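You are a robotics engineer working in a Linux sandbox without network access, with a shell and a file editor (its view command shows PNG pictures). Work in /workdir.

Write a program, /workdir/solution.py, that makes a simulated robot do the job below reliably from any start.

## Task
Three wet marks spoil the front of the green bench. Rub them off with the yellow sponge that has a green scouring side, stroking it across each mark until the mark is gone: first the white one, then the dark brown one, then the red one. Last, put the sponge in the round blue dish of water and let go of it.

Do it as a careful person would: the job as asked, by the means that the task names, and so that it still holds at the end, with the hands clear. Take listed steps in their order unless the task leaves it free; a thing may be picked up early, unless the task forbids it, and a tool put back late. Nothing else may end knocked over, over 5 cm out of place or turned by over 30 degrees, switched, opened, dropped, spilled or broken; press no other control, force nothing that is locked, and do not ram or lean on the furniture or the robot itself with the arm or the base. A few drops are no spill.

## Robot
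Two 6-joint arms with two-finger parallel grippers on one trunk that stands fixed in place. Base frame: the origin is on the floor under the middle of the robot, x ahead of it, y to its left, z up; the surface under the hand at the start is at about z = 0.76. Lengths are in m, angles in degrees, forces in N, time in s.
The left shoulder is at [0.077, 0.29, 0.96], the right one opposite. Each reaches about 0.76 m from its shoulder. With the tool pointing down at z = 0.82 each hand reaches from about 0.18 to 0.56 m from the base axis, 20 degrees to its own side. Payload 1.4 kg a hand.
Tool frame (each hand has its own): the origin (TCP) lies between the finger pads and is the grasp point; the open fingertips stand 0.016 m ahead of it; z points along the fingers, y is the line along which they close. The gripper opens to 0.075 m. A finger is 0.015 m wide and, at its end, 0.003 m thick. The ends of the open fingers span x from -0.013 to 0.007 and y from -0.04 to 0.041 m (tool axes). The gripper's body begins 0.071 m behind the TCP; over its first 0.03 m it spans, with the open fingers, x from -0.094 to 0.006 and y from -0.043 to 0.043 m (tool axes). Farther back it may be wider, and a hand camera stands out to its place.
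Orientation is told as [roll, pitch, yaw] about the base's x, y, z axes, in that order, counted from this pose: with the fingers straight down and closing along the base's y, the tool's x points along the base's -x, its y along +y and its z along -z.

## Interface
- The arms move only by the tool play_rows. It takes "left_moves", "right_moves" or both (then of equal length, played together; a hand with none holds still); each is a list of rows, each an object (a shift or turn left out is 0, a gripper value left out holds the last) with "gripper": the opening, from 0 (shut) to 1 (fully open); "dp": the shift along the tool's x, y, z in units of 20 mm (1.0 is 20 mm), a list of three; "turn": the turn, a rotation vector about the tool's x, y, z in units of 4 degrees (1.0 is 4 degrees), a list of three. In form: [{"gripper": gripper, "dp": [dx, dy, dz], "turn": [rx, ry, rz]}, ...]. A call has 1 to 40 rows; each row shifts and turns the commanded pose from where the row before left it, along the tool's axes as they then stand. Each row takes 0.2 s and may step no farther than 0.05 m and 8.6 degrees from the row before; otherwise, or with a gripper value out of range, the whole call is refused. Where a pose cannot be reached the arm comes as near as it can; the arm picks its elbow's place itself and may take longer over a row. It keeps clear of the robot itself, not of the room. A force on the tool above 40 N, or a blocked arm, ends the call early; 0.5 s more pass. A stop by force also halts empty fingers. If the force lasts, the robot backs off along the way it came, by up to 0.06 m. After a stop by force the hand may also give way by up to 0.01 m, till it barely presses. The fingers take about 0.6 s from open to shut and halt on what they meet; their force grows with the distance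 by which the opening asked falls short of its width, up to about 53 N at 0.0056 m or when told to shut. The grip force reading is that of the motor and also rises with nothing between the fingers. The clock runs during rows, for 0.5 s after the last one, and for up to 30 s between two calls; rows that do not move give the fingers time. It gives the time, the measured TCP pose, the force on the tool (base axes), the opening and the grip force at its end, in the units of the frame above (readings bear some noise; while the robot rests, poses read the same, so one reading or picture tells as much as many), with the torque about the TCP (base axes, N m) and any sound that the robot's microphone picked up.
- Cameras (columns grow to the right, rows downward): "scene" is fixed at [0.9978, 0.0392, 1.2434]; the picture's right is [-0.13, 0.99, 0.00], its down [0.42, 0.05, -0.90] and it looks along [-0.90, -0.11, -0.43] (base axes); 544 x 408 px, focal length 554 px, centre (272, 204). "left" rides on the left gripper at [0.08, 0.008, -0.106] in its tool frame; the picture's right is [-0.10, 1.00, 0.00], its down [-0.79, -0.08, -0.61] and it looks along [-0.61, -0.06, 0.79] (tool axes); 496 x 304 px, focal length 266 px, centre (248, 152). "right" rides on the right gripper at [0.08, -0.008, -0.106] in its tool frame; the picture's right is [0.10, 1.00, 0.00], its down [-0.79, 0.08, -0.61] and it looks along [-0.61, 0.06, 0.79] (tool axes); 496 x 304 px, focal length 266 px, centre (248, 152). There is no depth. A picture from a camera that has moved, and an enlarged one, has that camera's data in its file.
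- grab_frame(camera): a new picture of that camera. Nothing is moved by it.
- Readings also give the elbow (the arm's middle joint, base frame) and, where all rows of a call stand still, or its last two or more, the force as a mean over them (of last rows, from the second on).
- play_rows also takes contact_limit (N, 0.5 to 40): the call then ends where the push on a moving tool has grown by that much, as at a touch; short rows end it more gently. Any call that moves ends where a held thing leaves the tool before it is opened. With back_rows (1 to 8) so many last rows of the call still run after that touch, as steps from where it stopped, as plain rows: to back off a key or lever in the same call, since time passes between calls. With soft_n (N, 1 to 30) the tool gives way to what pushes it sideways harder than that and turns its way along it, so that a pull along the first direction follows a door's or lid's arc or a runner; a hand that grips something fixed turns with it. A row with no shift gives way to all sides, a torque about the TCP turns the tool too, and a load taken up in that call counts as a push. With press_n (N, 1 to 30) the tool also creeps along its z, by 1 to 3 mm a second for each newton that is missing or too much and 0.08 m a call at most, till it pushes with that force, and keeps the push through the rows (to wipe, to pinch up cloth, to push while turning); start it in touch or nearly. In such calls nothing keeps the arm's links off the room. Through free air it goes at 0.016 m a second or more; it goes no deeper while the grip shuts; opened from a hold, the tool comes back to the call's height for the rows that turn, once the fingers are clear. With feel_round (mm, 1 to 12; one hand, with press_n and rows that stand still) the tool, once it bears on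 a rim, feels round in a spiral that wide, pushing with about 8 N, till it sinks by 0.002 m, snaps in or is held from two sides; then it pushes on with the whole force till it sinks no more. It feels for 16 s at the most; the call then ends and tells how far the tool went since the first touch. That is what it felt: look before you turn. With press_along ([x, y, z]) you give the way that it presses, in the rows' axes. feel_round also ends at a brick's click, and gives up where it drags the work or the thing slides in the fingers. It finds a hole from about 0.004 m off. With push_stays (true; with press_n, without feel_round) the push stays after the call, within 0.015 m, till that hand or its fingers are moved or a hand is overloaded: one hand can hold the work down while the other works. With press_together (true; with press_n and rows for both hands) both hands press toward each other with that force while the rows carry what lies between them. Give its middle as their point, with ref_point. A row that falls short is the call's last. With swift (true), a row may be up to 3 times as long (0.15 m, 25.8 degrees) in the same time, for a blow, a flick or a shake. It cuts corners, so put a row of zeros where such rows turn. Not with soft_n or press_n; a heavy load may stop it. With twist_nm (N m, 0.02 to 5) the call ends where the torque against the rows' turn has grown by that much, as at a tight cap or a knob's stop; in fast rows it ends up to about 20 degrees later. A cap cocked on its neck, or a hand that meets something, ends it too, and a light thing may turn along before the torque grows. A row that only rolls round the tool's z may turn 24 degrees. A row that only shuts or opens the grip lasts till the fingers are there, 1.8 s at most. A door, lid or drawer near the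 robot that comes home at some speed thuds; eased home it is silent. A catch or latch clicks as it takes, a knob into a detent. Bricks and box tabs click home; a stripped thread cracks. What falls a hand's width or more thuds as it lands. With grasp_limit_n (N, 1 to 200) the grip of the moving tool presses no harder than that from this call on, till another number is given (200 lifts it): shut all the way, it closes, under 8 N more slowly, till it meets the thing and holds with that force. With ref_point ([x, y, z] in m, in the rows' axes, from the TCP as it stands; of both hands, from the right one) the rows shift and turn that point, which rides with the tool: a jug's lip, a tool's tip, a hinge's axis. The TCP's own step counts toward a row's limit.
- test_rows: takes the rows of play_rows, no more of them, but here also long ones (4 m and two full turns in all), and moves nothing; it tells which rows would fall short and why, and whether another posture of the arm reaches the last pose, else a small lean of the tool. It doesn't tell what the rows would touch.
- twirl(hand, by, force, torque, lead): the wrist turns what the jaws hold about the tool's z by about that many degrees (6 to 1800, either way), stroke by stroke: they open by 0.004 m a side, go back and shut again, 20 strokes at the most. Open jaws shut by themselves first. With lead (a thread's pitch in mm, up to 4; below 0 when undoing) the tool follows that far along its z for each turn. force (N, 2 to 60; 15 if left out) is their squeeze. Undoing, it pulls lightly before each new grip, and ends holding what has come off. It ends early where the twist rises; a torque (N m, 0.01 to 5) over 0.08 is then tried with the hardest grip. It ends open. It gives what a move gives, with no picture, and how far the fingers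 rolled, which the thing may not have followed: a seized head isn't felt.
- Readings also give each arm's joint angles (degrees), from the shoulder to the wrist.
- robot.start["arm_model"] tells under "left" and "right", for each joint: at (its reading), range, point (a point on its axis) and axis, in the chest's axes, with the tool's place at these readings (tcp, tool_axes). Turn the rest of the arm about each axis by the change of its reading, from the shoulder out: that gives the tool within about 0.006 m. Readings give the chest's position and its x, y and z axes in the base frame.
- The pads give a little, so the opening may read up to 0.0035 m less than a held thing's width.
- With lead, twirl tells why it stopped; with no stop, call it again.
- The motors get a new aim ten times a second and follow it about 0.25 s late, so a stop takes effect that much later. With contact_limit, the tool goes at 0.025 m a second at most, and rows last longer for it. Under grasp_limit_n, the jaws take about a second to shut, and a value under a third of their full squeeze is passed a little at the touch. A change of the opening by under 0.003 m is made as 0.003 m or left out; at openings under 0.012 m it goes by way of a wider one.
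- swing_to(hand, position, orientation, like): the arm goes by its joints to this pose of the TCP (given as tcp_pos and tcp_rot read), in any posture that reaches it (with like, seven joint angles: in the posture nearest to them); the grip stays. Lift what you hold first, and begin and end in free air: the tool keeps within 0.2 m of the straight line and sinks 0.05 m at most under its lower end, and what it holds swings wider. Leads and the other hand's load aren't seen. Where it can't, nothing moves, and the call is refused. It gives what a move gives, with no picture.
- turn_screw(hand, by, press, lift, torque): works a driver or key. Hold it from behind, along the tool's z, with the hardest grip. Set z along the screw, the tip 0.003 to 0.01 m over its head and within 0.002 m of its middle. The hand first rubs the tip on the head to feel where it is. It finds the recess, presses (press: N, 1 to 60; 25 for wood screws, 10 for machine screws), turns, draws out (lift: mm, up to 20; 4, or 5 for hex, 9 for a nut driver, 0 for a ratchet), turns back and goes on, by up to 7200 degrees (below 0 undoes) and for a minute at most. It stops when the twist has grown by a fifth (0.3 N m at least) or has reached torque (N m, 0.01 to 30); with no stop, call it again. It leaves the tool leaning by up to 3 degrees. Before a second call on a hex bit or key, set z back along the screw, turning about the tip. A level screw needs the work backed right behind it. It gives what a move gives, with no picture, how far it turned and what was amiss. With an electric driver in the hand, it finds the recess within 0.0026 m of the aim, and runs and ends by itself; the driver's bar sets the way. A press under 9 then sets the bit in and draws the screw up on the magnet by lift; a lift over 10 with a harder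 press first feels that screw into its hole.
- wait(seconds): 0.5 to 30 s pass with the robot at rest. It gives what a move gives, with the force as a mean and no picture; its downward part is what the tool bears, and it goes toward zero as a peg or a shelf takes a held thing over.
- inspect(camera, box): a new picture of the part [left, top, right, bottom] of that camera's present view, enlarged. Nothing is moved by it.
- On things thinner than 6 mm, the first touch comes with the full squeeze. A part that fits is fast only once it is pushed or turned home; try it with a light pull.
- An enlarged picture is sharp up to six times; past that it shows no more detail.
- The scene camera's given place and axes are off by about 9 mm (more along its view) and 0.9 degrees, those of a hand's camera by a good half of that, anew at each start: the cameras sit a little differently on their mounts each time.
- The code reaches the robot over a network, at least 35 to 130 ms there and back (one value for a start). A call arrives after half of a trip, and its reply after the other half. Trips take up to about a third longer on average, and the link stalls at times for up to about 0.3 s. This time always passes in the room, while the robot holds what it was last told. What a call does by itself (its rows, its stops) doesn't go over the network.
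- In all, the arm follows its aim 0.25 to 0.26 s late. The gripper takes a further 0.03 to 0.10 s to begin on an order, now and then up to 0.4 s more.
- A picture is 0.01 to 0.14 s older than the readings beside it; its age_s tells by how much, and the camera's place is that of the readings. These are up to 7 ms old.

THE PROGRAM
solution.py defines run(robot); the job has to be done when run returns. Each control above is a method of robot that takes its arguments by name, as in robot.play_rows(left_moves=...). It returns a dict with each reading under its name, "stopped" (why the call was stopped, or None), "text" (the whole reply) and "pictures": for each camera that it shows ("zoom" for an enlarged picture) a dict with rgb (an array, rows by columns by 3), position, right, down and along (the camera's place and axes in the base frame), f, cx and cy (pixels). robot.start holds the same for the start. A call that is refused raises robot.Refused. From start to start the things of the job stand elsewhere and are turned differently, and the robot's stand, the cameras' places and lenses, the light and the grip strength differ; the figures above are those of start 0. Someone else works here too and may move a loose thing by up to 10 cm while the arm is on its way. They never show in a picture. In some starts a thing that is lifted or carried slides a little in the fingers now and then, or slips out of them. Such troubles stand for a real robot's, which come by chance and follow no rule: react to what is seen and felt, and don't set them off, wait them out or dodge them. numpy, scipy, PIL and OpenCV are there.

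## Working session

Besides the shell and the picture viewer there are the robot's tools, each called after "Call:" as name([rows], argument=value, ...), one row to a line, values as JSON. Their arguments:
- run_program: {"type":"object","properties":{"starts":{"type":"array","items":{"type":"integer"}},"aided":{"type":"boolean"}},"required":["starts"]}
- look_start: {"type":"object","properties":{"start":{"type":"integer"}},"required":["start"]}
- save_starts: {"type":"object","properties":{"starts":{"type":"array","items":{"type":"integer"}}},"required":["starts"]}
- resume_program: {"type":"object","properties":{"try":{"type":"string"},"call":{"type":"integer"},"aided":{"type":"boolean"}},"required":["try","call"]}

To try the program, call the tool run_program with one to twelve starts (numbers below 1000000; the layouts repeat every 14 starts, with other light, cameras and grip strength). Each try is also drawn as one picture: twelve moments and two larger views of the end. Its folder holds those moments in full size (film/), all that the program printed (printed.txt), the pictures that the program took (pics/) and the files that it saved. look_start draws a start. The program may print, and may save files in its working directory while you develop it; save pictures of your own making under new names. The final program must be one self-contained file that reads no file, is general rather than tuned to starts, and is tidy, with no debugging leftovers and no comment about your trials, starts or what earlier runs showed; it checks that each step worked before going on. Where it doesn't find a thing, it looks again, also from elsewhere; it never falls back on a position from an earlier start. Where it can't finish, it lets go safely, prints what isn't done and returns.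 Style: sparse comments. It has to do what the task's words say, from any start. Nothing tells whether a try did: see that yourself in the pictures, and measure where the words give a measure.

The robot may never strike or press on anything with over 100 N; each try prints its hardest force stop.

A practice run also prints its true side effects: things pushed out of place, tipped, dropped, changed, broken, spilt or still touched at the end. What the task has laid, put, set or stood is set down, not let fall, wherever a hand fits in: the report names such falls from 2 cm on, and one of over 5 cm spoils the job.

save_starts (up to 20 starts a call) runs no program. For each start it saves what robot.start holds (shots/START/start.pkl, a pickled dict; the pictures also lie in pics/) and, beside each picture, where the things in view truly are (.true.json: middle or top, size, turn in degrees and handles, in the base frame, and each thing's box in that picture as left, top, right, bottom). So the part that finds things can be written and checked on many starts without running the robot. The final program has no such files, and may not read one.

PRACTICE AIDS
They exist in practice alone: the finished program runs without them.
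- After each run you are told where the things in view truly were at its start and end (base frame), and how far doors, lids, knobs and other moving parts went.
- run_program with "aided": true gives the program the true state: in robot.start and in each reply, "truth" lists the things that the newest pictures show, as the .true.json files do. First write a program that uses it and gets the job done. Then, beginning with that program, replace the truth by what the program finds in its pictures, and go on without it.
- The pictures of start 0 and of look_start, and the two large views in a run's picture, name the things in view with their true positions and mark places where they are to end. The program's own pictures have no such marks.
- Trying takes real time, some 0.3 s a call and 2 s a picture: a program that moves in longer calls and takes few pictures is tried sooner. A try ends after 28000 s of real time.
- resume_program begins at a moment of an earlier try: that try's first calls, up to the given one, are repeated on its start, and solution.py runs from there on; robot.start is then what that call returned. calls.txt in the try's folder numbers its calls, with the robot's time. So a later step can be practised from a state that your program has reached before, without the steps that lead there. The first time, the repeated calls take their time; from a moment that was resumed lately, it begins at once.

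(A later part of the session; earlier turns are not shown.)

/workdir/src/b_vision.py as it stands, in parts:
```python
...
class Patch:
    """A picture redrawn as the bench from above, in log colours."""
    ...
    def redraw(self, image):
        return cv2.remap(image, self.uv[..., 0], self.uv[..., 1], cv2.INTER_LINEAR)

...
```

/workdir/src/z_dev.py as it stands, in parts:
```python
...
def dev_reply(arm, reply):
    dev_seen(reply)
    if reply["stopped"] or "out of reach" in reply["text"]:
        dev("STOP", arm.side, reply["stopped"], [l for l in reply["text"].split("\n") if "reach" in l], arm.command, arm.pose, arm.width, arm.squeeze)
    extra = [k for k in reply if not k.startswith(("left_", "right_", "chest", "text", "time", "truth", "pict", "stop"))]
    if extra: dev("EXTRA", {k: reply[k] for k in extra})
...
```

Call:
run_program(starts=[0,4,5], aided=true)

```text
start 0: the program ran to its end; ended at 518 s after 401 calls; force stops 12, the hardest at 42 N; side effects: sponge is still touched; picture: runs/009_start0/film.png
truly, at the start (base frame, m): sponge middle [0.444, 0.137, 0.776]; blue water dish middle [0.368, -0.168, 0.787], turned 0.0 degrees; steel strip middle [0.636, 0.246, 0.761], turned 57.0 degrees; steel strip middle [0.645, 0.284, 0.761], turned 49.0 degrees; steel strip middle [0.659, 0.249, 0.761], turned 64.0 degrees
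truly, at the end (base frame, m): sponge middle [0.365, 0.123, 0.828]; blue water dish middle [0.365, -0.168, 0.787], turned 2.0 degrees; steel strip middle [0.746, 0.206, 0.761], turned -8.0 degrees; steel strip middle [0.782, 0.225, 0.761], turned -22.0 degrees; steel strip middle [0.775, 0.264, 0.761], turned -6.0 degrees
done: white
the left hand was held up on its way; trying again
done: brown
done: red
the right hand was held up on its way; trying again
the right hand was held up on its way; trying again
the right hand was held up on its way; trying again
the right hand was held up on its way; trying again
the right hand was held up on its way; trying again
the right hand was held up on its way; trying again
the right hand was held up on its way; trying again
the right hand was held up on its way; trying again
the right hand was held up on its way; trying again
the right hand was held up on its way; trying again
the right hand was held up on its way; trying again
the right hand was held up on its way; trying again
the right hand was held up on its way; trying again
the right hand was held up on its way; trying again
stopped: the right hand was held up on its way; not done: dish

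start 4: the program ran to its end; ended at 290 s after 144 calls; force stops 0; side effects: sponge is still touched; picture: runs/009_start4/film.png
truly, at the start (base frame, m): sponge middle [0.566, 0.155, 0.776]; blue water dish middle [0.496, -0.307, 0.787], turned 79.0 degrees
truly, at the end (base frame, m): sponge middle [0.491, -0.079, 0.823]; blue water dish middle [0.496, -0.307, 0.787], turned 79.0 degrees; steel strip middle [0.736, 0.246, 0.761], turned 57.0 degrees; steel strip middle [0.759, 0.249, 0.761], turned 64.0 degrees; steel strip middle [0.745, 0.284, 0.761], turned 49.0 degrees
done: white
the left hand was held up on its way; trying again
the left hand was held up on its way; trying again
the left hand was held up on its way; trying again
the left hand was held up on its way; trying again
the left hand was held up on its way; trying again
the left hand was held up on its way; trying again
the left hand was held up on its way; trying again
the left hand was held up on its way; trying again
the left hand was held up on its way; trying again
the left hand was held up on its way; trying again
the left hand was held up on its way; trying again
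the left hand was held up on its way; trying again
the left hand was held up on its way; trying again
the left hand was held up on its way; trying again
the left hand was held up on its way; trying again
stopped: the left hand was held up on its way; not done: brown, red, dish

start 5: the program ran to its end; ended at 466 s after 370 calls; force stops 1, the hardest at 40 N; side effects: sponge is still touched; picture: runs/009_start5/film.png
truly, at the start (base frame, m): sponge middle [0.511, 0.193, 0.776]; blue water dish middle [0.465, -0.211, 0.787], turned 89.0 degrees
truly, at the end (base frame, m): sponge middle [0.443, -0.001, 0.814]; blue water dish middle [0.465, -0.211, 0.787], turned 89.0 degrees; steel strip middle [0.686, 0.296, 0.761], turned 57.0 degrees; steel strip middle [0.709, 0.299, 0.761], turned 64.0 degrees; steel strip middle [0.742, 0.304, 0.761], turned 70.0 degrees; steel strip middle [0.796, 0.256, 0.761], turned -8.0 degrees
done: white
done: brown
the red mark is not to be seen; trying again
done: red
the left hand was held up on its way; trying again
the left hand was held up on its way; trying again
the left hand was held up on its way; trying again
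the left hand was held up on its way; trying again
the left hand was held up on its way; trying again
the left hand was held up on its way; trying again
the left hand was held up on its way; trying again
the left hand was held up on its way; trying again
the left hand was held up on its way; trying again
the left hand was held up on its way; trying again
the left hand was held up on its way; trying again
the left hand was held up on its way; trying again
the left hand was held up on its way; trying again
the left hand was held up on its way; trying again
stopped: the left hand was held up on its way; not done: dish
```

```bash
cd /workdir && head -62 runs/009_start0/log.txt | cut -c1-260; grep -E "STOP|TROUBLE|EXTRA|share" runs/009_start0/log.txt | cut -c1-420 | head -24
```

```text
[1 2.4] EXTRA {"left joints allow a turn about the tool's z of": [130.0, -110.0]}
[3 4.6] EXTRA {"left joints allow a turn about the tool's z of": [120.0, -120.0]}
[5 6.7] EXTRA {"right joints allow a turn about the tool's z of": [110.0, -140.0]}
[7 8.9] EXTRA {"right joints allow a turn about the tool's z of": [120.0, -120.0]}
[8 8.9] survey {'white': array([0.4981, 0.0533, 0.76  ]), 'brown': array([ 0.5263, -0.069 ,  0.76  ]), 'red': array([0.3974, 0.0019, 0.76  ]), 'sponge': array([0.444 , 0.1383, 0.76  ]), 'dish': array([ 0.3619, -0.1654,  0.76  ])}
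[8 8.9] share [('sponge', 'left', 0.0, 0.0), ('white', 'left', 0.0, 0.0), ('brown', 'left', 0.0, 0.04), ('red', 'left', 0.0, 0.26), ('dish', 'left', 0.0, 0.0)]
[9 11.9] EXTRA {"right joints allow a turn about the tool's z of": [130.0, -120.0]}
[10 14.0] EXTRA {"left joints allow a turn about the tool's z of": [120.0, -120.0]}
[11 14.0] pick left flat [0.4508 0.137  0.7755] 107.77557226179968 0.05 [  0.4508   0.137    0.7825   0.     -40.     -72.2244]
[12 17.4] EXTRA {"left joints allow a turn about the tool's z of": [50.0, -190.0]}
[12 17.4] servo 0 0 [-0.0005 -0.0015 -0.0116]
[13 17.4] refit [0.4459 0.1416 0.7748] [  2.6876   2.7819 -73.2833] 0.96 0.87 0.54 True
[13 17.4] servo 0 1 [-0.0016 -0.0076 -0.0074]
[13 17.4] servo 1 0 [ 0.0184 -0.0079 -0.0474]
[14 19.0] EXTRA {"left joints allow a turn about the tool's z of": [50.0, -190.0]}
[15 19.0] refit [0.4454 0.1378 0.7759] [  2.8954   1.9472 -73.2795] 0.97 1.0 0.26 True
[15 19.0] servo 1 1 [ 0.0008 -0.0006 -0.0012]
[15 19.0] servo 2 0 [ 0.0078 -0.0007 -0.0372]
[16 20.5] EXTRA {"left joints allow a turn about the tool's z of": [50.0, -190.0]}
[17 20.5] refit [0.444  0.1349 0.7742] [  2.8965   1.9853 -73.2615] 0.85 0.49 0.89 True
[17 20.5] servo 2 1 [ 0.0011 -0.0006 -0.0014]
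[17 20.5] servo 3 0 [ 0.0341 -0.0012 -0.0054]
[18 21.7] EXTRA {"left joints allow a turn about the tool's z of": [60.0, -180.0]}
[19 22.5] EXTRA {"left joints allow a turn about the tool's z of": [60.0, -180.0]}
[20 22.5] refit [0.4452 0.1304 0.7746] [  3.4252   2.8736 -73.3559] 0.89 0.52 1.01 True
[20 22.5] servo 3 1 [0.0044 0.0005 0.0012]
[21 23.3] EXTRA {"left joints allow a turn about the tool's z of": [60.0, -180.0]}
[22 23.3] refit [0.4453 0.1301 0.7744] [  3.7692   3.219  -73.4419] 0.92 0.53 0.74 True
[22 23.3] servo 3 2 [ 0.001  -0.0008 -0.0001]
[22 23.3] servo 4 0 [ 0.041  -0.0017 -0.0031]
[23 24.8] EXTRA {"left joints allow a turn about the tool's z of": [60.0, -180.0]}
[24 24.8] refit [0.4463 0.1285 0.7756] [  3.8196   2.7391 -74.5801] 0.97 0.5 0.51 True
[24 24.8] servo 4 1 [ 0.0017  0.0007 -0.0025]
[25 26.2] STOP left stopped in row 3 (left hand): the held thing left the tool; the commanded pose is now the measured one [] [  0.4465   0.1281   0.7828   4.654  -36.3654 -76.3724] [  0.4469   0.1276   0.7867   4.5    -36.9    -76.1   ] 0.0316 10.1
[25 26.2] EXTRA {"left joints allow a turn about the tool's z of": [60.0, -170.0]}
[26 27.9] EXTRA {"left joints allow a turn about the tool's z of": [60.0, -170.0]}
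[27 27.9] gripped left [  0.4472   0.1286   0.7874   4.4    -37.     -76.    ] err [0.0003 0.001  0.0007] 0.0307 10.3 sponge [0.445, 0.13, 0.777] zs [0.765 0.766 0.766 0.766] rel [-0.0019 -0.0018 -0.0104] dish-sponge [-0.077 -0.298]
[28 29.3] EXTRA {"left joints allow a turn about the tool's z of": [60.0, -170.0]}
[29 31.6] EXTRA {"left joints allow a turn about the tool's z of": [120.0, -120.0]}
[30 34.6] EXTRA {"right joints allow a turn about the tool's z of": [150.0, -90.0]}
[33 36.7] EXTRA {"left joints allow a turn about the tool's z of": [120.0, -120.0]}
[34 36.7] held fit [0.5031 0.0771 0.819 ] [0.5026 0.0652 0.819 ] [0.5023 0.0754 0.8206] -29.777178655448285 -29.38377623294507 0.8264077085215297 True
[35 38.4] EXTRA {"left joints allow a turn about the tool's z of": [120.0, -120.0]}
[36 39.3] EXTRA {"left joints allow a turn about the tool's z of": [120.0, -120.0]}
[37 40.3] EXTRA {"left joints allow a turn about the tool's z of": [120.0, -120.0]}
[38 41.2] EXTRA {"left joints allow a turn about the tool's z of": [120.0, -120.0]}
[39 42.2] EXTRA {"left joints allow a turn about the tool's z of": [120.0, -120.0]}
[40 42.2] touch left [  0.5041   0.0505   0.7883   4.     -38.7    -29.5   ] err [ 0.006  -0.0028  0.0179] 0.0316 10.3 sponge [0.505, 0.054, 0.777] zs [0.765 0.767 0.765 0.765] rel [-0.0009  0.0035 -0.0113] dish-sponge [-0.137 -0.222]
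[41 42.2] held fit [0.5113 0.0796 0.7755] [0.5121 0.0641 0.7755] [0.5068 0.0713 0.7847] -27.770934811209386 -29.38377623294507 0.821179670236274 True
[41 42.2] rub offset [-0.0009 -0.0051 -0.0155]
[42 44.0] EXTRA {"left joints allow a turn about the tool's z of": [120.0, -120.0]}
[42 44.0] stroke [0.035 0.   ] [0.0046 0.0035 0.0233] [ 0.5     1.4    -0.2162] 11.5 True
[43 45.5] EXTRA {"left joints allow a turn about the tool's z of": [120.0, -120.0]}
[43 45.5] stroke [-0.035  0.   ] [0.0348 0.0024 0.0268] [ 0.     -4.9     0.1838] 10.1 True
[44 47.3] STOP left stopped in row 4 (left hand): the held thing left the tool; the commanded pose is now the measured one [] [  0.5291   0.0275   0.7623   4.4    -34.56   -29.3838] [  0.5183   0.0406   0.7896   5.2    -36.5    -29.5   ] 0.0308 10.9
[44 47.3] EXTRA {"left joints allow a turn about the tool's z of": [120.0, -120.0]}
[44 47.3] stroke [0.035 0.   ] [-0.0195  0.0033  0.0273] [ 0.8     0.5    -0.1162] 10.9 False
[45 49.1] EXTRA {"left joints allow a turn about the tool's z of": [120.0, -120.0]}
[45 49.1] stroke [-0.035  0.   ] [ 0.01   -0.0008  0.0261] [-0.3    -3.5     0.4838] 10.6 True
[46 50.6] EXTRA {"left joints allow a turn about the tool's z of": [120.0, -120.0]}
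[46 50.6] stroke [0. 0.] [ 0.0143 -0.0016  0.0205] [0.4    1.4    0.1838] 12.0 True
[47 52.0] EXTRA {"left joints allow a turn about the tool's z of": [120.0, -120.0]}
[1 2.4] EXTRA {"left joints allow a turn about the tool's z of": [130.0, -110.0]}
[3 4.6] EXTRA {"left joints allow a turn about the tool's z of": [120.0, -120.0]}
[5 6.7] EXTRA {"right joints allow a turn about the tool's z of": [110.0, -140.0]}
[7 8.9] EXTRA {"right joints allow a turn about the tool's z of": [120.0, -120.0]}
[8 8.9] share [('sponge', 'left', 0.0, 0.0), ('white', 'left', 0.0, 0.0), ('brown', 'left', 0.0, 0.04), ('red', 'left', 0.0, 0.26), ('dish', 'left', 0.0, 0.0)]
[9 11.9] EXTRA {"right joints allow a turn about the tool's z of": [130.0, -120.0]}
[10 14.0] EXTRA {"left joints allow a turn about the tool's z of": [120.0, -120.0]}
[12 17.4] EXTRA {"left joints allow a turn about the tool's z of": [50.0, -190.0]}
[14 19.0] EXTRA {"left joints allow a turn about the tool's z of": [50.0, -190.0]}
[16 20.5] EXTRA {"left joints allow a turn about the tool's z of": [50.0, -190.0]}
[18 21.7] EXTRA {"left joints allow a turn about the tool's z of": [60.0, -180.0]}
[19 22.5] EXTRA {"left joints allow a turn about the tool's z of": [60.0, -180.0]}
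[21 23.3] EXTRA {"left joints allow a turn about the tool's z of": [60.0, -180.0]}
[23 24.8] EXTRA {"left joints allow a turn about the tool's z of": [60.0, -180.0]}
[25 26.2] STOP left stopped in row 3 (left hand): the held thing left the tool; the commanded pose is now the measured one [] [  0.4465   0.1281   0.7828   4.654  -36.3654 -76.3724] [  0.4469   0.1276   0.7867   4.5    -36.9    -76.1   ] 0.0316 10.1
[25 26.2] EXTRA {"left joints allow a turn about the tool's z of": [60.0, -170.0]}
[26 27.9] EXTRA {"left joints allow a turn about the tool's z of": [60.0, -170.0]}
[28 29.3] EXTRA {"left joints allow a turn about the tool's z of": [60.0, -170.0]}
[29 31.6] EXTRA {"left joints allow a turn about the tool's z of": [120.0, -120.0]}
[30 34.6] EXTRA {"right joints allow a turn about the tool's z of": [150.0, -90.0]}
[33 36.7] EXTRA {"left joints allow a turn about the tool's z of": [120.0, -120.0]}
[35 38.4] EXTRA {"left joints allow a turn about the tool's z of": [120.0, -120.0]}
[36 39.3] EXTRA {"left joints allow a turn about the tool's z of": [120.0, -120.0]}
[37 40.3] EXTRA {"left joints allow a turn about the tool's z of": [120.0, -120.0]}
```

```bash
cd /workdir && for s in 4 5; do grep -E "STOP|TROUBLE|share|lay down" runs/009_start$s/log.txt | cut -c1-460 | head -16; echo; done
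```

```text
[8 10.2] share [('sponge', 'left', 0.0, 12.8), ('white', 'left', 0.0, 1.57), ('brown', 'right', 0.7, 12.62), ('red', 'right', 0.0, 0.0), ('dish', 'right', 0.0, 15.43)]
[27 30.8] STOP left stopped in row 1 (left hand): the held thing left the tool; the commanded pose is now the measured one [] [  0.5638   0.1551   0.781   -3.1787 -37.2425 -27.0444] [  0.5676   0.156    0.7889  -3.     -38.3    -27.1   ] 0.0291 11.3
[113 147.1] share [('brown', 'right', 0.7, 12.45), ('red', 'right', 0.0, 0.0), ('dish', 'right', 0.0, 15.25)]
[113 147.1] lay down [  0.487   -0.1023   0.7894  -3.     -38.4    -29.071 ]
[114 155.9] STOP left None ['left hand out of reach, approached as far as the arm can: row 8 (row 8: the arm would meet the other arm; short by 0.026 m and 1.0 degrees)'] [  0.487   -0.1023   0.8294  -3.     -38.4    -29.071 ] [  0.4853  -0.0777   0.8397  -3.5    -38.7    -28.8   ] 0.029 11.1
[114 155.9] TROUBLE the left hand was held up on its way
[115 157.1] share [('brown', 'right', 0.7, 12.45), ('red', 'right', 0.0, 0.0), ('dish', 'right', 0.0, 15.25)]
[115 157.1] lay down [  0.487   -0.1023   0.7894  -3.     -38.4    -29.071 ]
[116 164.0] STOP left None ['left hand out of reach, approached as far as the arm can: row 1 (row 1: the arm would meet the other arm; short by 0.028 m and 0.0 degrees)'] [  0.487   -0.1023   0.8294  -3.     -38.4    -29.071 ] [  0.4855  -0.078    0.8399  -3.5    -38.7    -28.8   ] 0.029 10.7
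[116 164.0] TROUBLE the left hand was held up on its way
[117 165.2] share [('brown', 'right', 0.7, 12.45), ('red', 'right', 0.0, 0.0), ('dish', 'right', 0.0, 15.25)]
[117 165.2] lay down [  0.487   -0.1023   0.7894  -3.     -38.4    -29.071 ]
[118 172.4] STOP left None ['left hand out of reach, approached as far as the arm can: row 1 (row 1: the arm would meet the other arm; short by 0.026 m and 0.0 degrees)'] [  0.487   -0.1023   0.8294  -3.     -38.4    -29.071 ] [  0.4857  -0.0782   0.8399  -3.5    -38.8    -28.8   ] 0.029 10.3
[118 172.4] TROUBLE the left hand was held up on its way
[119 173.6] share [('brown', 'right', 0.7, 12.45), ('red', 'right', 0.0, 0.0), ('dish', 'right', 0.0, 15.25)]
[119 173.6] lay down [  0.487   -0.1023   0.7894  -3.     -38.4    -29.071 ]

[8 10.2] share [('sponge', 'left', 0.0, 11.93), ('white', 'left', 0.0, 0.7), ('brown', 'left', 0.0, 0.0), ('red', 'left', 0.0, 0.0), ('dish', 'right', 0.0, 1.4)]
[24 29.3] STOP left stopped in row 1 (left hand): the held thing left the tool; the commanded pose is now the measured one [] [  0.5108   0.1958   0.7777  -5.3543 -37.6442 -68.568 ] [  0.512    0.1963   0.7847  -5.     -38.4    -68.9   ] 0.0294 11.2
[111 141.1] share [('brown', 'left', 0.0, 0.0), ('red', 'left', 0.0, 0.0), ('dish', 'right', 0.0, 1.4)]
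[194 254.5] share [('red', 'left', 0.0, 0.0), ('dish', 'right', 0.0, 1.57)]
[201 263.6] TROUBLE the red mark is not to be seen
[202 265.0] share [('red', 'left', 0.0, 0.0), ('dish', 'right', 0.0, 1.57)]
[255 333.3] STOP left stopped in row 7 (left hand): the force on the tool passed its limit at 40 N (the readings are from after the stop); the commanded pose is now the measured one [] [  0.4637   0.0233   0.7538  -5.     -35.8    -32.62  ] [  0.4364   0.0259   0.7785  -7.7    -36.5    -32.    ] 0.0297 12.5
[287 379.8] share [('dish', 'right', 0.0, 1.4)]
[287 379.8] lay down [  0.4379   0.0041   0.7769  -5.     -38.4      0.0928]
[324 416.4] STOP right stopped in row 2 (right hand): the held thing left the tool; the commanded pose is now the measured one [] [  0.4354   0.0057   0.782    1.0278 -16.3773  -9.8871] [  0.4441   0.0001   0.79     0.9    -17.9    -10.7   ] 0.029 12.2
[328 421.5] STOP left None ['left hand out of reach, approached as far as the arm can: row 9 (row 9: the arm would meet the other arm; short by 0.004 m and 1.0 degrees)'] [  0.3553  -0.037    1.0415   0.     -21.8828 -59.3493] [  0.3309   0.0695   1.0284   0.6    -17.4    -41.6   ] 0.0745 0.1
[328 421.5] TROUBLE the left hand was held up on its way
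[330 423.5] STOP right None ['right hand out of reach, approached as far as the arm can: row 1 (row 1: the arm would meet the other arm; short by 0.008 m and 1.0 degrees)'] [  0.4417  -0.0027   0.8525  -0.1    -17.1    -10.4   ] [  0.4413  -0.0025   0.8253  -0.2    -17.1    -10.4   ] 0.029 11.9
[330 423.5] share [('dish', 'right', 0.0, 1.4)]
[331 424.7] STOP left None ['left hand out of reach, approached as far as the arm can: row 2 (row 2: the arm would meet the other arm; short by 0.028 m and 5.0 degrees)'] [  0.3553  -0.037    1.0415   0.     -21.8828 -59.3493] [  0.3311   0.0692   1.0288   0.5    -17.5    -41.7   ] 0.0745 0.1
[331 424.7] TROUBLE the left hand was held up on its way
```

View /workdir/runs/009_start0/film.png

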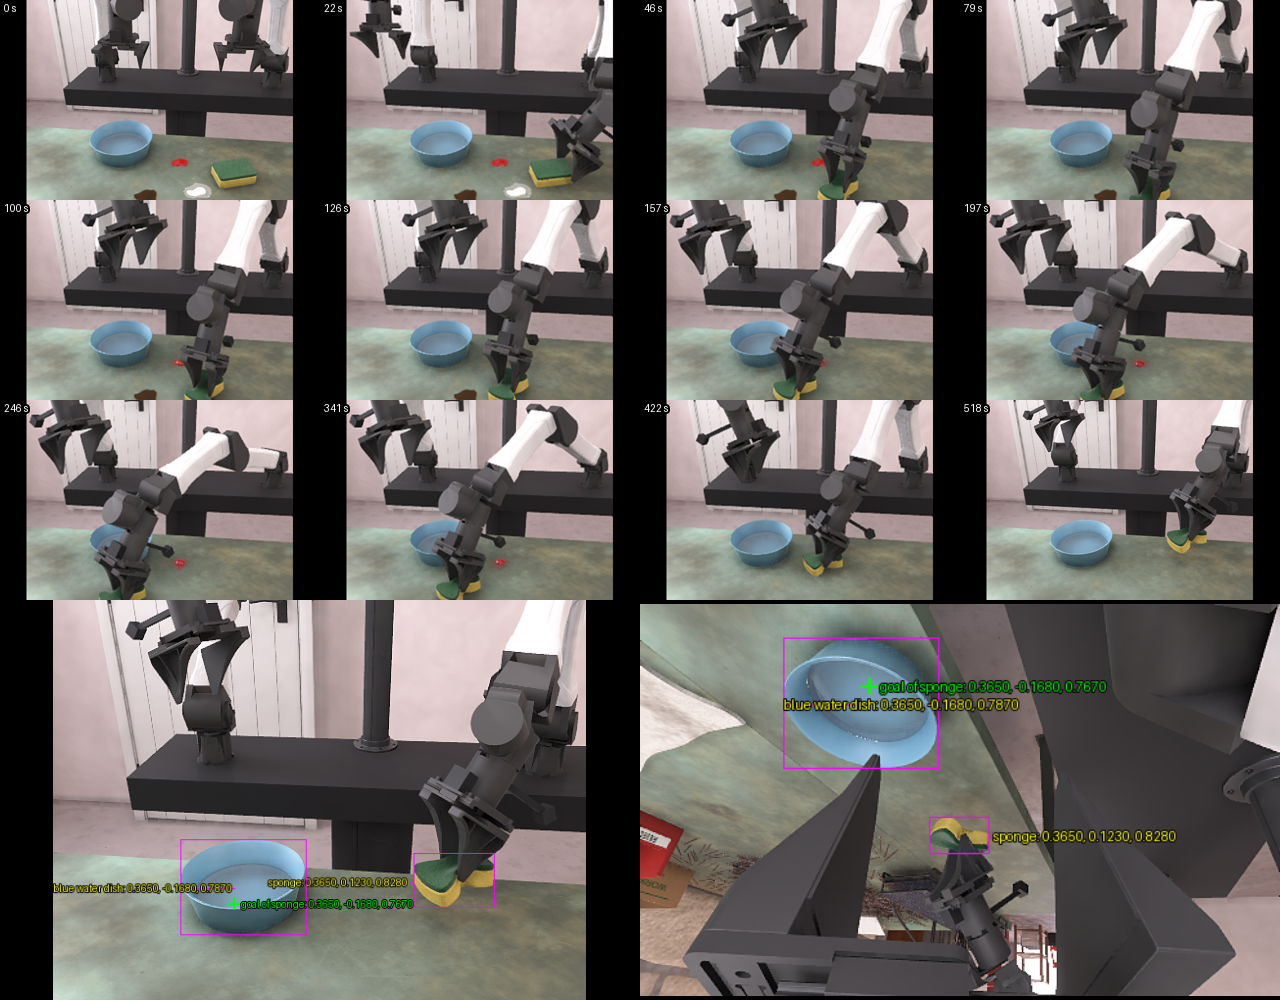

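```bash
cd /workdir && sed -i 's/"pict", "stop"))\]/"pict", "stop", "left joints", "right joints"))]/' src/z_dev.py; grep -E "STOP|TROUBLE|DISH|END" runs/009_start0/log.txt | cut -c1-330 | head -40; grep -E "stroke|touch|rub off" runs/009_start0/log.txt | cut -c1-200 | sed -n '17,50p'; grep END runs/009*/log.txt; tail -5 runs/009_start0/calls.txt | cut -c1-300
```

```text
[25 26.2] STOP left stopped in row 3 (left hand): the held thing left the tool; the commanded pose is now the measured one [] [  0.4465   0.1281   0.7828   4.654  -36.3654 -76.3724] [  0.4469   0.1276   0.7867   4.5    -36.9    -76.1   ] 0.0316 10.1
[44 47.3] STOP left stopped in row 4 (left hand): the held thing left the tool; the commanded pose is now the measured one [] [  0.5291   0.0275   0.7623   4.4    -34.56   -29.3838] [  0.5183   0.0406   0.7896   5.2    -36.5    -29.5   ] 0.0308 10.9
[151 187.0] STOP left None ['left hand out of reach, approached as far as the arm can: row 3 (row 3: the arm is stretched; short by 0.005 m and 0.0 degrees)'] [  0.556   -0.0949   0.7644   4.4    -34.     -38.6042] [  0.5593  -0.0961   0.7887   4.2    -36.6    -38.6   ] 0.0309 11.5
[180 226.4] STOP left None ['left hand out of reach, approached as far as the arm can: row 3 (row 3: the arm is stretched; short by 0.004 m and 1.0 degrees)'] [  0.5583  -0.0923   0.7557   4.4    -34.     -38.6042] [  0.5598  -0.0941   0.781    4.6    -36.2    -38.6   ] 0.0311 12.6
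[186 237.2] STOP left stopped in row 6 (left hand): the held thing left the tool; the commanded pose is now the measured one [] [  0.506   -0.1017   0.7557   4.4    -34.     -38.6042] [  0.5284  -0.072    0.7884  11.5    -33.     -39.7   ] 0.0308 11.6
[195 254.5] STOP left stopped in row 3 (left hand): the held thing left the tool; the commanded pose is now the measured one [] [  0.4481   0.0341   0.8517   4.4    -37.     -38.6042] [  0.5091  -0.0352   0.819    3.     -36.4    -37.8   ] 0.0315 10.3
[195 254.5] TROUBLE the left hand was held up on its way
[307 394.2] STOP left stopped in row 4 (left hand): the held thing left the tool; the commanded pose is now the measured one [] [  0.4361   0.0222   0.7563   4.4    -34.     -59.5784] [  0.4076   0.0127   0.7831  -3.9    -32.7    -56.6   ] 0.0309 11.3
[309 398.5] STOP left stopped in row 6 (left hand): the held thing left the tool; the commanded pose is now the measured one [] [  0.4589   0.0298   0.7563   4.4    -35.72   -59.5784] [  0.4456   0.0035   0.7833  -2.     -39.3    -58.9   ] 0.0311 11.4
[312 404.3] STOP left stopped in row 7 (left hand): the force on the tool passed its limit at 42 N (the readings are from after the stop); the commanded pose is now the measured one [] [  0.3964  -0.0275   0.7563   4.4    -36.68   -59.5784] [  0.3776   0.0097   0.7851   3.9    -29.6    -58.7   ] 0.0311 11.0
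[315 410.1] STOP left stopped in row 7 (left hand): the force on the tool passed its limit at 40 N (the readings are from after the stop); the commanded pose is now the measured one [] [  0.4155  -0.0305   0.7563   4.4    -39.64   -59.5784] [  0.4072   0.0228   0.7824   6.     -35.7    -58.6   ] 0.0311 11.4
[329 423.3] STOP left stopped in row 3 (left hand): the force on the tool passed its limit at 40 N (the readings are from after the stop); the commanded pose is now the measured one [] [  0.4169  -0.023    0.7549   4.4    -34.     -59.5784] [  0.4163  -0.0016   0.783    4.4    -37.4    -59.2   ] 0.0311 11.4
[333 430.5] STOP left stopped in row 6 (left hand): the force on the tool passed its limit at 40 N (the readings are from after the stop); the commanded pose is now the measured one [] [  0.4017  -0.0244   0.7549   4.4    -36.76   -59.5784] [  0.4001   0.0097   0.7832   6.     -33.3    -58.7   ] 0.0311 11.9
[339 440.8] STOP left stopped in row 7 (left hand): the force on the tool passed its limit at 40 N (the readings are from after the stop); the commanded pose is now the measured one [] [  0.404   -0.0474   0.7549   4.4    -38.24   -59.5784] [  0.3765   0.0019   0.7828   3.1    -33.2    -58.3   ] 0.0311 11.5
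[340 442.6] STOP left stopped in row 6 (left hand): the force on the tool passed its limit at 40 N (the readings are from after the stop); the commanded pose is now the measured one [] [  0.4579   0.0053   0.7549   4.4    -34.52   -59.5784] [  0.4282  -0.0171   0.7829  -0.5    -37.     -58.9   ] 0.0311 11.6
[342 446.8] STOP left stopped in row 8 (left hand): the force on the tool passed its limit at 40 N (the readings are from after the stop); the commanded pose is now the measured one [] [  0.425   -0.0438   0.7549   4.4    -39.76   -59.5784] [  0.4054   0.0357   0.7834   6.6    -31.5    -58.3   ] 0.0311 11.1
[356 460.4] STOP left stopped in row 4 (left hand): the force on the tool passed its limit at 40 N (the readings are from after the stop); the commanded pose is now the measured one [] [  0.4168  -0.0235   0.7537   4.4    -34.     -59.5784] [  0.4158   0.0004   0.783    4.3    -34.5    -58.4   ] 0.0311 11.4
[360 467.4] STOP left stopped in row 6 (left hand): the force on the tool passed its limit at 40 N (the readings are from after the stop); the commanded pose is now the measured one [] [  0.4009  -0.0258   0.7537   4.4    -37.52   -59.5784] [  0.4037   0.0047   0.7827   6.3    -36.9    -59.1   ] 0.0311 11.6
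[366 477.8] STOP left stopped in row 8 (left hand): the force on the tool passed its limit at 42 N (the readings are from after the stop); the commanded pose is now the measured one [] [  0.4002  -0.0452   0.7537   4.4    -37.56   -59.5784] [  0.374    0.0052   0.7837   3.7    -30.7    -58.5   ] 0.0311 11.3
[367 479.6] STOP left stopped in row 6 (left hand): the force on the tool passed its limit at 40 N (the readings are from after the stop); the commanded pose is now the measured one [] [  0.4524   0.0098   0.7537   4.4    -33.64   -59.5784] [  0.4144  -0.009    0.7832  -1.2    -34.7    -58.4   ] 0.0311 11.3
[369 483.9] STOP left stopped in row 9 (left hand): the force on the tool passed its limit at 40 N (the readings are from after the stop); the commanded pose is now the measured one [] [  0.4231  -0.0443   0.7537   4.4    -40.08   -59.5784] [  0.403    0.0318   0.7835   5.8    -31.2    -58.1   ] 0.0311 12.3
[373 489.5] STOP right None ['right hand out of reach, approached as far as the arm can: row 8 (row 8: joint 4 at its end (1 is at the shoulder); short by 0.021 m and 1.0 degrees)'] [  0.1518  -0.3173   1.0415   0.     -21.8828  59.3493] [  0.1937  -0.2889   1.0334  -2.2    -22.6     62.7   ] 0.075 0.1
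[373 489.5] TROUBLE the right hand was held up on its way
[375 491.5] STOP right None ['right hand out of reach, approached as far as the arm can: row 1 (row 1: joint 4 at its end (1 is at the shoulder); short by 0.025 m and 0.0 degrees)'] [  0.1518  -0.3173   1.0415   0.     -21.8828  59.3493] [  0.193   -0.2883   1.0328  -2.2    -22.6     62.8   ] 0.075 0.1
[375 491.5] TROUBLE the right hand was held up on its way
[377 493.5] STOP right None ['right hand out of reach, approached as far as the arm can: row 1 (row 1: joint 4 at its end (1 is at the shoulder); short by 0.026 m and 0.0 degrees)'] [  0.1518  -0.3173   1.0415   0.     -21.8828  59.3493] [  0.1908  -0.2884   1.0323  -2.2    -22.6     62.8   ] 0.075 0.0
[377 493.5] TROUBLE the right hand was held up on its way
[379 495.5] STOP right None ['right hand out of reach, approached as far as the arm can: row 1 (row 1: joint 4 at its end (1 is at the shoulder); short by 0.026 m and 0.0 degrees)'] [  0.1518  -0.3173   1.0415   0.     -21.8828  59.3493] [  0.189   -0.2878   1.0318  -2.3    -22.7     62.8   ] 0.075 0.0
[379 495.5] TROUBLE the right hand was held up on its way
[381 497.5] STOP right None ['right hand out of reach, approached as far as the arm can: row 1 (row 1: joint 4 at its end (1 is at the shoulder); short by 0.026 m and 0.0 degrees)'] [  0.1518  -0.3173   1.0415   0.     -21.8828  59.3493] [  0.187   -0.2867   1.0311  -2.     -22.7     62.3   ] 0.075 0.1
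[381 497.5] TROUBLE the right hand was held up on its way
[383 499.6] STOP right None ['right hand out of reach, approached as far as the arm can: row 1 (row 1: joint 4 at its end (1 is at the shoulder); short by 0.026 m and 0.0 degrees)'] [  0.1518  -0.3173   1.0415   0.     -21.8828  59.3493] [  0.1848  -0.2867   1.0304  -2.3    -22.8     62.5   ] 0.075 0.1
[383 499.6] TROUBLE the right hand was held up on its way
[385 501.6] STOP right None ['right hand out of reach, approached as far as the arm can: row 1 (row 1: joint 4 at its end (1 is at the shoulder); short by 0.026 m and 0.0 degrees)'] [  0.1518  -0.3173   1.0415   0.     -21.8828  59.3493] [  0.1835  -0.2862   1.0297  -2.4    -22.9     62.5   ] 0.075 0.1
[385 501.6] TROUBLE the right hand was held up on its way
[387 503.6] STOP right None ['right hand out of reach, approached as far as the arm can: row 1 (row 1: joint 4 at its end (1 is at the shoulder); short by 0.025 m and 0.0 degrees)'] [  0.1518  -0.3173   1.0415   0.     -21.8828  59.3493] [  0.1826  -0.2858   1.0293  -2.4    -22.9     62.5   ] 0.075 0.2
[387 503.6] TROUBLE the right hand was held up on its way
[389 505.6] STOP right None ['right hand out of reach, approached as far as the arm can: row 1 (row 1: joint 4 at its end (1 is at the shoulder); short by 0.026 m and 0.0 degrees)'] [  0.1518  -0.3173   1.0415   0.     -21.8828  59.3493] [  0.1805  -0.2855   1.0276  -2.4    -22.9     62.5   ] 0.075 0.2
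[389 505.6] TROUBLE the right hand was held up on its way
[391 507.6] STOP right None ['right hand out of reach, approached as far as the arm can: row 1 (row 1: joint 4 at its end (1 is at the shoulder); short by 0.026 m and 0.0 degrees)'] [  0.1518  -0.3173   1.0415   0.     -21.8828  59.3493] [  0.1782  -0.2849   1.027   -2.5    -22.7     62.2   ] 0.075 0.2
[66 77.3] touch left [  0.508    0.0416   0.7875   3.8    -38.4    -29.4   ] err [ 0.0048 -0.0038  0.0162] 0.0309 11.2 sponge [0.509, 0.046, 0.777] zs [0.764 0.766 0.766 0.764] rel [-0.0013  0.0043 -0
[67 77.3] rub offset [-0.0055  0.0041 -0.0155]
[68 78.6] stroke [0.035 0.   ] [ 0.0046 -0.0005  0.0225] [-0.2     1.5    -0.0162] 11.7 True
[69 80.2] stroke [-0.035  0.   ] [ 0.0365 -0.0008  0.0263] [-0.6    -5.3     0.2838] 11.3 True
[70 81.7] stroke [0.035 0.   ] [0.0001 0.0008 0.0221] [0.     1.     0.1838] 11.9 True
[71 83.7] stroke [-0.035  0.   ] [0.01   0.     0.0256] [-0.5    -3.5     0.3838] 10.8 True
[72 85.3] stroke [0. 0.] [-0.0005  0.0008  0.0204] [ 0.2     0.7    -0.0162] 12.0 True
[73 86.5] stroke [0.   0.04] [ 0.0092 -0.0235  0.0204] [-3.7     0.6    -0.2162] 11.8 True
[74 88.1] stroke [ 0.   -0.04] [0.0118 0.021  0.0229] [ 3.7    -0.1    -0.0162] 11.2 True
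[75 89.9] stroke [0.   0.04] [ 0.0154 -0.0084  0.0215] [-4.3    -2.1    -0.2162] 11.7 True
[76 91.8] stroke [ 0.   -0.04] [0.0151 0.0029 0.0247] [ 3.6    -3.1     0.2838] 10.7 True
[77 93.4] stroke [-0.035 -0.02 ] [ 0.0018 -0.004   0.0256] [-0.3    -2.2     0.4838] 11.6 True
[78 95.3] stroke [ 0.035 -0.02 ] [-0.0008 -0.004   0.0209] [ 0.3     0.8    -0.2162] 12.4 True
[79 96.9] stroke [0.035 0.02 ] [ 0.0049 -0.0018  0.0221] [-4.6    -1.8    -0.0162] 11.4 True
[80 98.9] stroke [-0.035  0.02 ] [0.001  0.0028 0.0251] [-0.2    -1.2    -0.0162] 10.9 True
[81 100.4] stroke [0. 0.] [0.001  0.0138 0.0198] [2.1    0.4    0.0838] 12.7 True
[92 111.7] touch left [  0.5077   0.0414   0.7869   4.2    -38.3    -29.5   ] err [ 0.0052 -0.0043  0.0164] 0.0309 11.5 sponge [0.508, 0.045, 0.777] zs [0.777 0.766 0.765 0.764] rel [-0.0015  0.0033 -
[93 111.7] rub offset [-0.0052  0.0051 -0.0155]
[94 113.0] stroke [0.035 0.   ] [ 0.0052 -0.0004  0.0225] [-0.1     1.4     0.0838] 12.1 True
[95 114.6] stroke [-0.035  0.   ] [ 0.0368 -0.0015  0.0263] [-0.5    -5.3     0.2838] 11.1 True
[96 116.2] stroke [0.035 0.   ] [ 0.0006 -0.0012  0.0216] [0.     1.1    0.0838] 11.8 True
[97 118.1] stroke [-0.035  0.   ] [ 0.0107 -0.0004  0.0257] [-0.5    -3.6     0.3838] 10.8 True
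[98 119.5] stroke [0. 0.] [-0.0002  0.0007  0.0204] [ 0.1     0.8    -0.0162] 13.2 True
[99 120.6] stroke [0.   0.04] [ 0.0118 -0.0226  0.0206] [-3.4     0.2    -0.4162] 11.6 True
[100 122.2] stroke [ 0.   -0.04] [0.013  0.0217 0.0231] [ 3.7    -0.4     0.0838] 11.4 True
[101 124.0] stroke [0.   0.04] [ 0.0155 -0.0075  0.0219] [-4.2    -2.4    -0.3162] 11.3 True
[102 125.9] stroke [ 0.   -0.04] [0.0135 0.0009 0.0253] [ 3.3    -2.7     0.1838] 10.5 True
[103 127.5] stroke [-0.035 -0.02 ] [ 0.0019 -0.0037  0.0259] [-0.9    -2.3     0.6838] 10.9 True
[104 129.4] stroke [ 0.035 -0.02 ] [-0.0011 -0.0034  0.0211] [-0.2     0.6    -0.2162] 11.7 True
[105 131.0] stroke [0.035 0.02 ] [ 0.0034 -0.0043  0.0221] [-4.5    -1.8    -0.0162] 11.8 True
[106 132.8] stroke [-0.035  0.02 ] [0.0015 0.0027 0.0253] [-0.5    -1.6    -0.1162] 10.8 True
[107 134.3] stroke [0. 0.] [0.0018 0.0139 0.0205] [ 2.3     0.1    -0.3162] 12.1 True
[123 150.9] touch left [  0.5362  -0.0702   0.7901   4.2    -38.7    -38.6   ] err [ 0.0035 -0.008   0.0202] 0.0308 11.2 sponge [0.536, -0.067, 0.777] zs [0.778 0.767 0.766 0.764] rel [-0.0022  0.0024
[124 150.9] rub offset [-0.0051 -0.001  -0.0155]
runs/009_start0/log.txt:[401 517.9] END ['dish'] 16 1154
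runs/009_start4/log.txt:[144 289.8] END ['brown', 'red', 'dish'] 16 619
runs/009_start5/log.txt:[370 466.3] END ['dish'] 16 940
397 513.8 s play_rows
398 515.0 s play_rows
399 515.8 s play_rows
400 517.0 s play_rows
401 517.9 s play_rows
```

```bash
cd /workdir && cat > dev/pat.py <<'E'
import sys,pickle,cv2,numpy as np
sys.path.insert(0,'/workdir'); import solution as S
rows=[]
for d in sys.argv[2:]:
    L=pickle.load(open(f'runs/{d}/log.pkl','rb'))['patches']; ims=[]
    for n,c,pic,lo,hi in L:
        p=S.Patch(pic,(lo[0],hi[0],lo[1],hi[1]),.001); im=p.redraw(pic['rgb'])[:199,:199,::-1].copy()
        cv2.putText(im,f'{d[4:]} {n} {c}',(2,12),0,.4,(0,255,255),1); ims.append(im)
    rows+= [ims[k:k+10] for k in range(0,len(ims),10)]
W=max(len(r) for r in rows)
cv2.imwrite(sys.argv[1],np.vstack([np.hstack(r+[r[0]*0]*(W-len(r))) for r in rows]))
E
cat > dev/pics.py <<'E'
import sys,pickle,cv2,numpy as np
out,d,cols,scale=sys.argv[1],sys.argv[2],int(sys.argv[3]),float(sys.argv[4])
L=pickle.load(open(f'runs/{d}/log.pkl','rb'))['pics']; ims=[]
sel=sys.argv[5:]
def want(n,t):
    for s in sel:
        if '-' in s:
            a,b=map(int,s.split('-'))
            if a<=n<=b: return True
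        elif s.isdigit():
            if n==int(s): return True
        elif s in t: return True
for n,t,pic,pose,tr in L:
    if want(n,t):
        im=cv2.resize(pic['rgb'][...,::-1],None,fx=scale,fy=scale,interpolation=cv2.INTER_AREA).copy()
        cv2.putText(im,f'{n} {t}',(3,14),0,.45,(0,255,255),1); ims.append(im)
H=max(i.shape[0] for i in ims);W=max(i.shape[1] for i in ims)
ims=[cv2.copyMakeBorder(i,0,H-i.shape[0],0,W-i.shape[1],0) for i in ims]
while len(ims)%cols: ims.append(ims[0]*0)
cv2.imwrite(out,np.vstack([np.hstack(ims[k:k+cols]) for k in range(0,len(ims),cols)]))
E
python dev/pat.py dev/t.png 009_start0 009_start4 009_start5; python dev/pics.py dev/t2.png 009_start0 4 0.8 27-41 194-205 295-304
```

```text
(no output)
```

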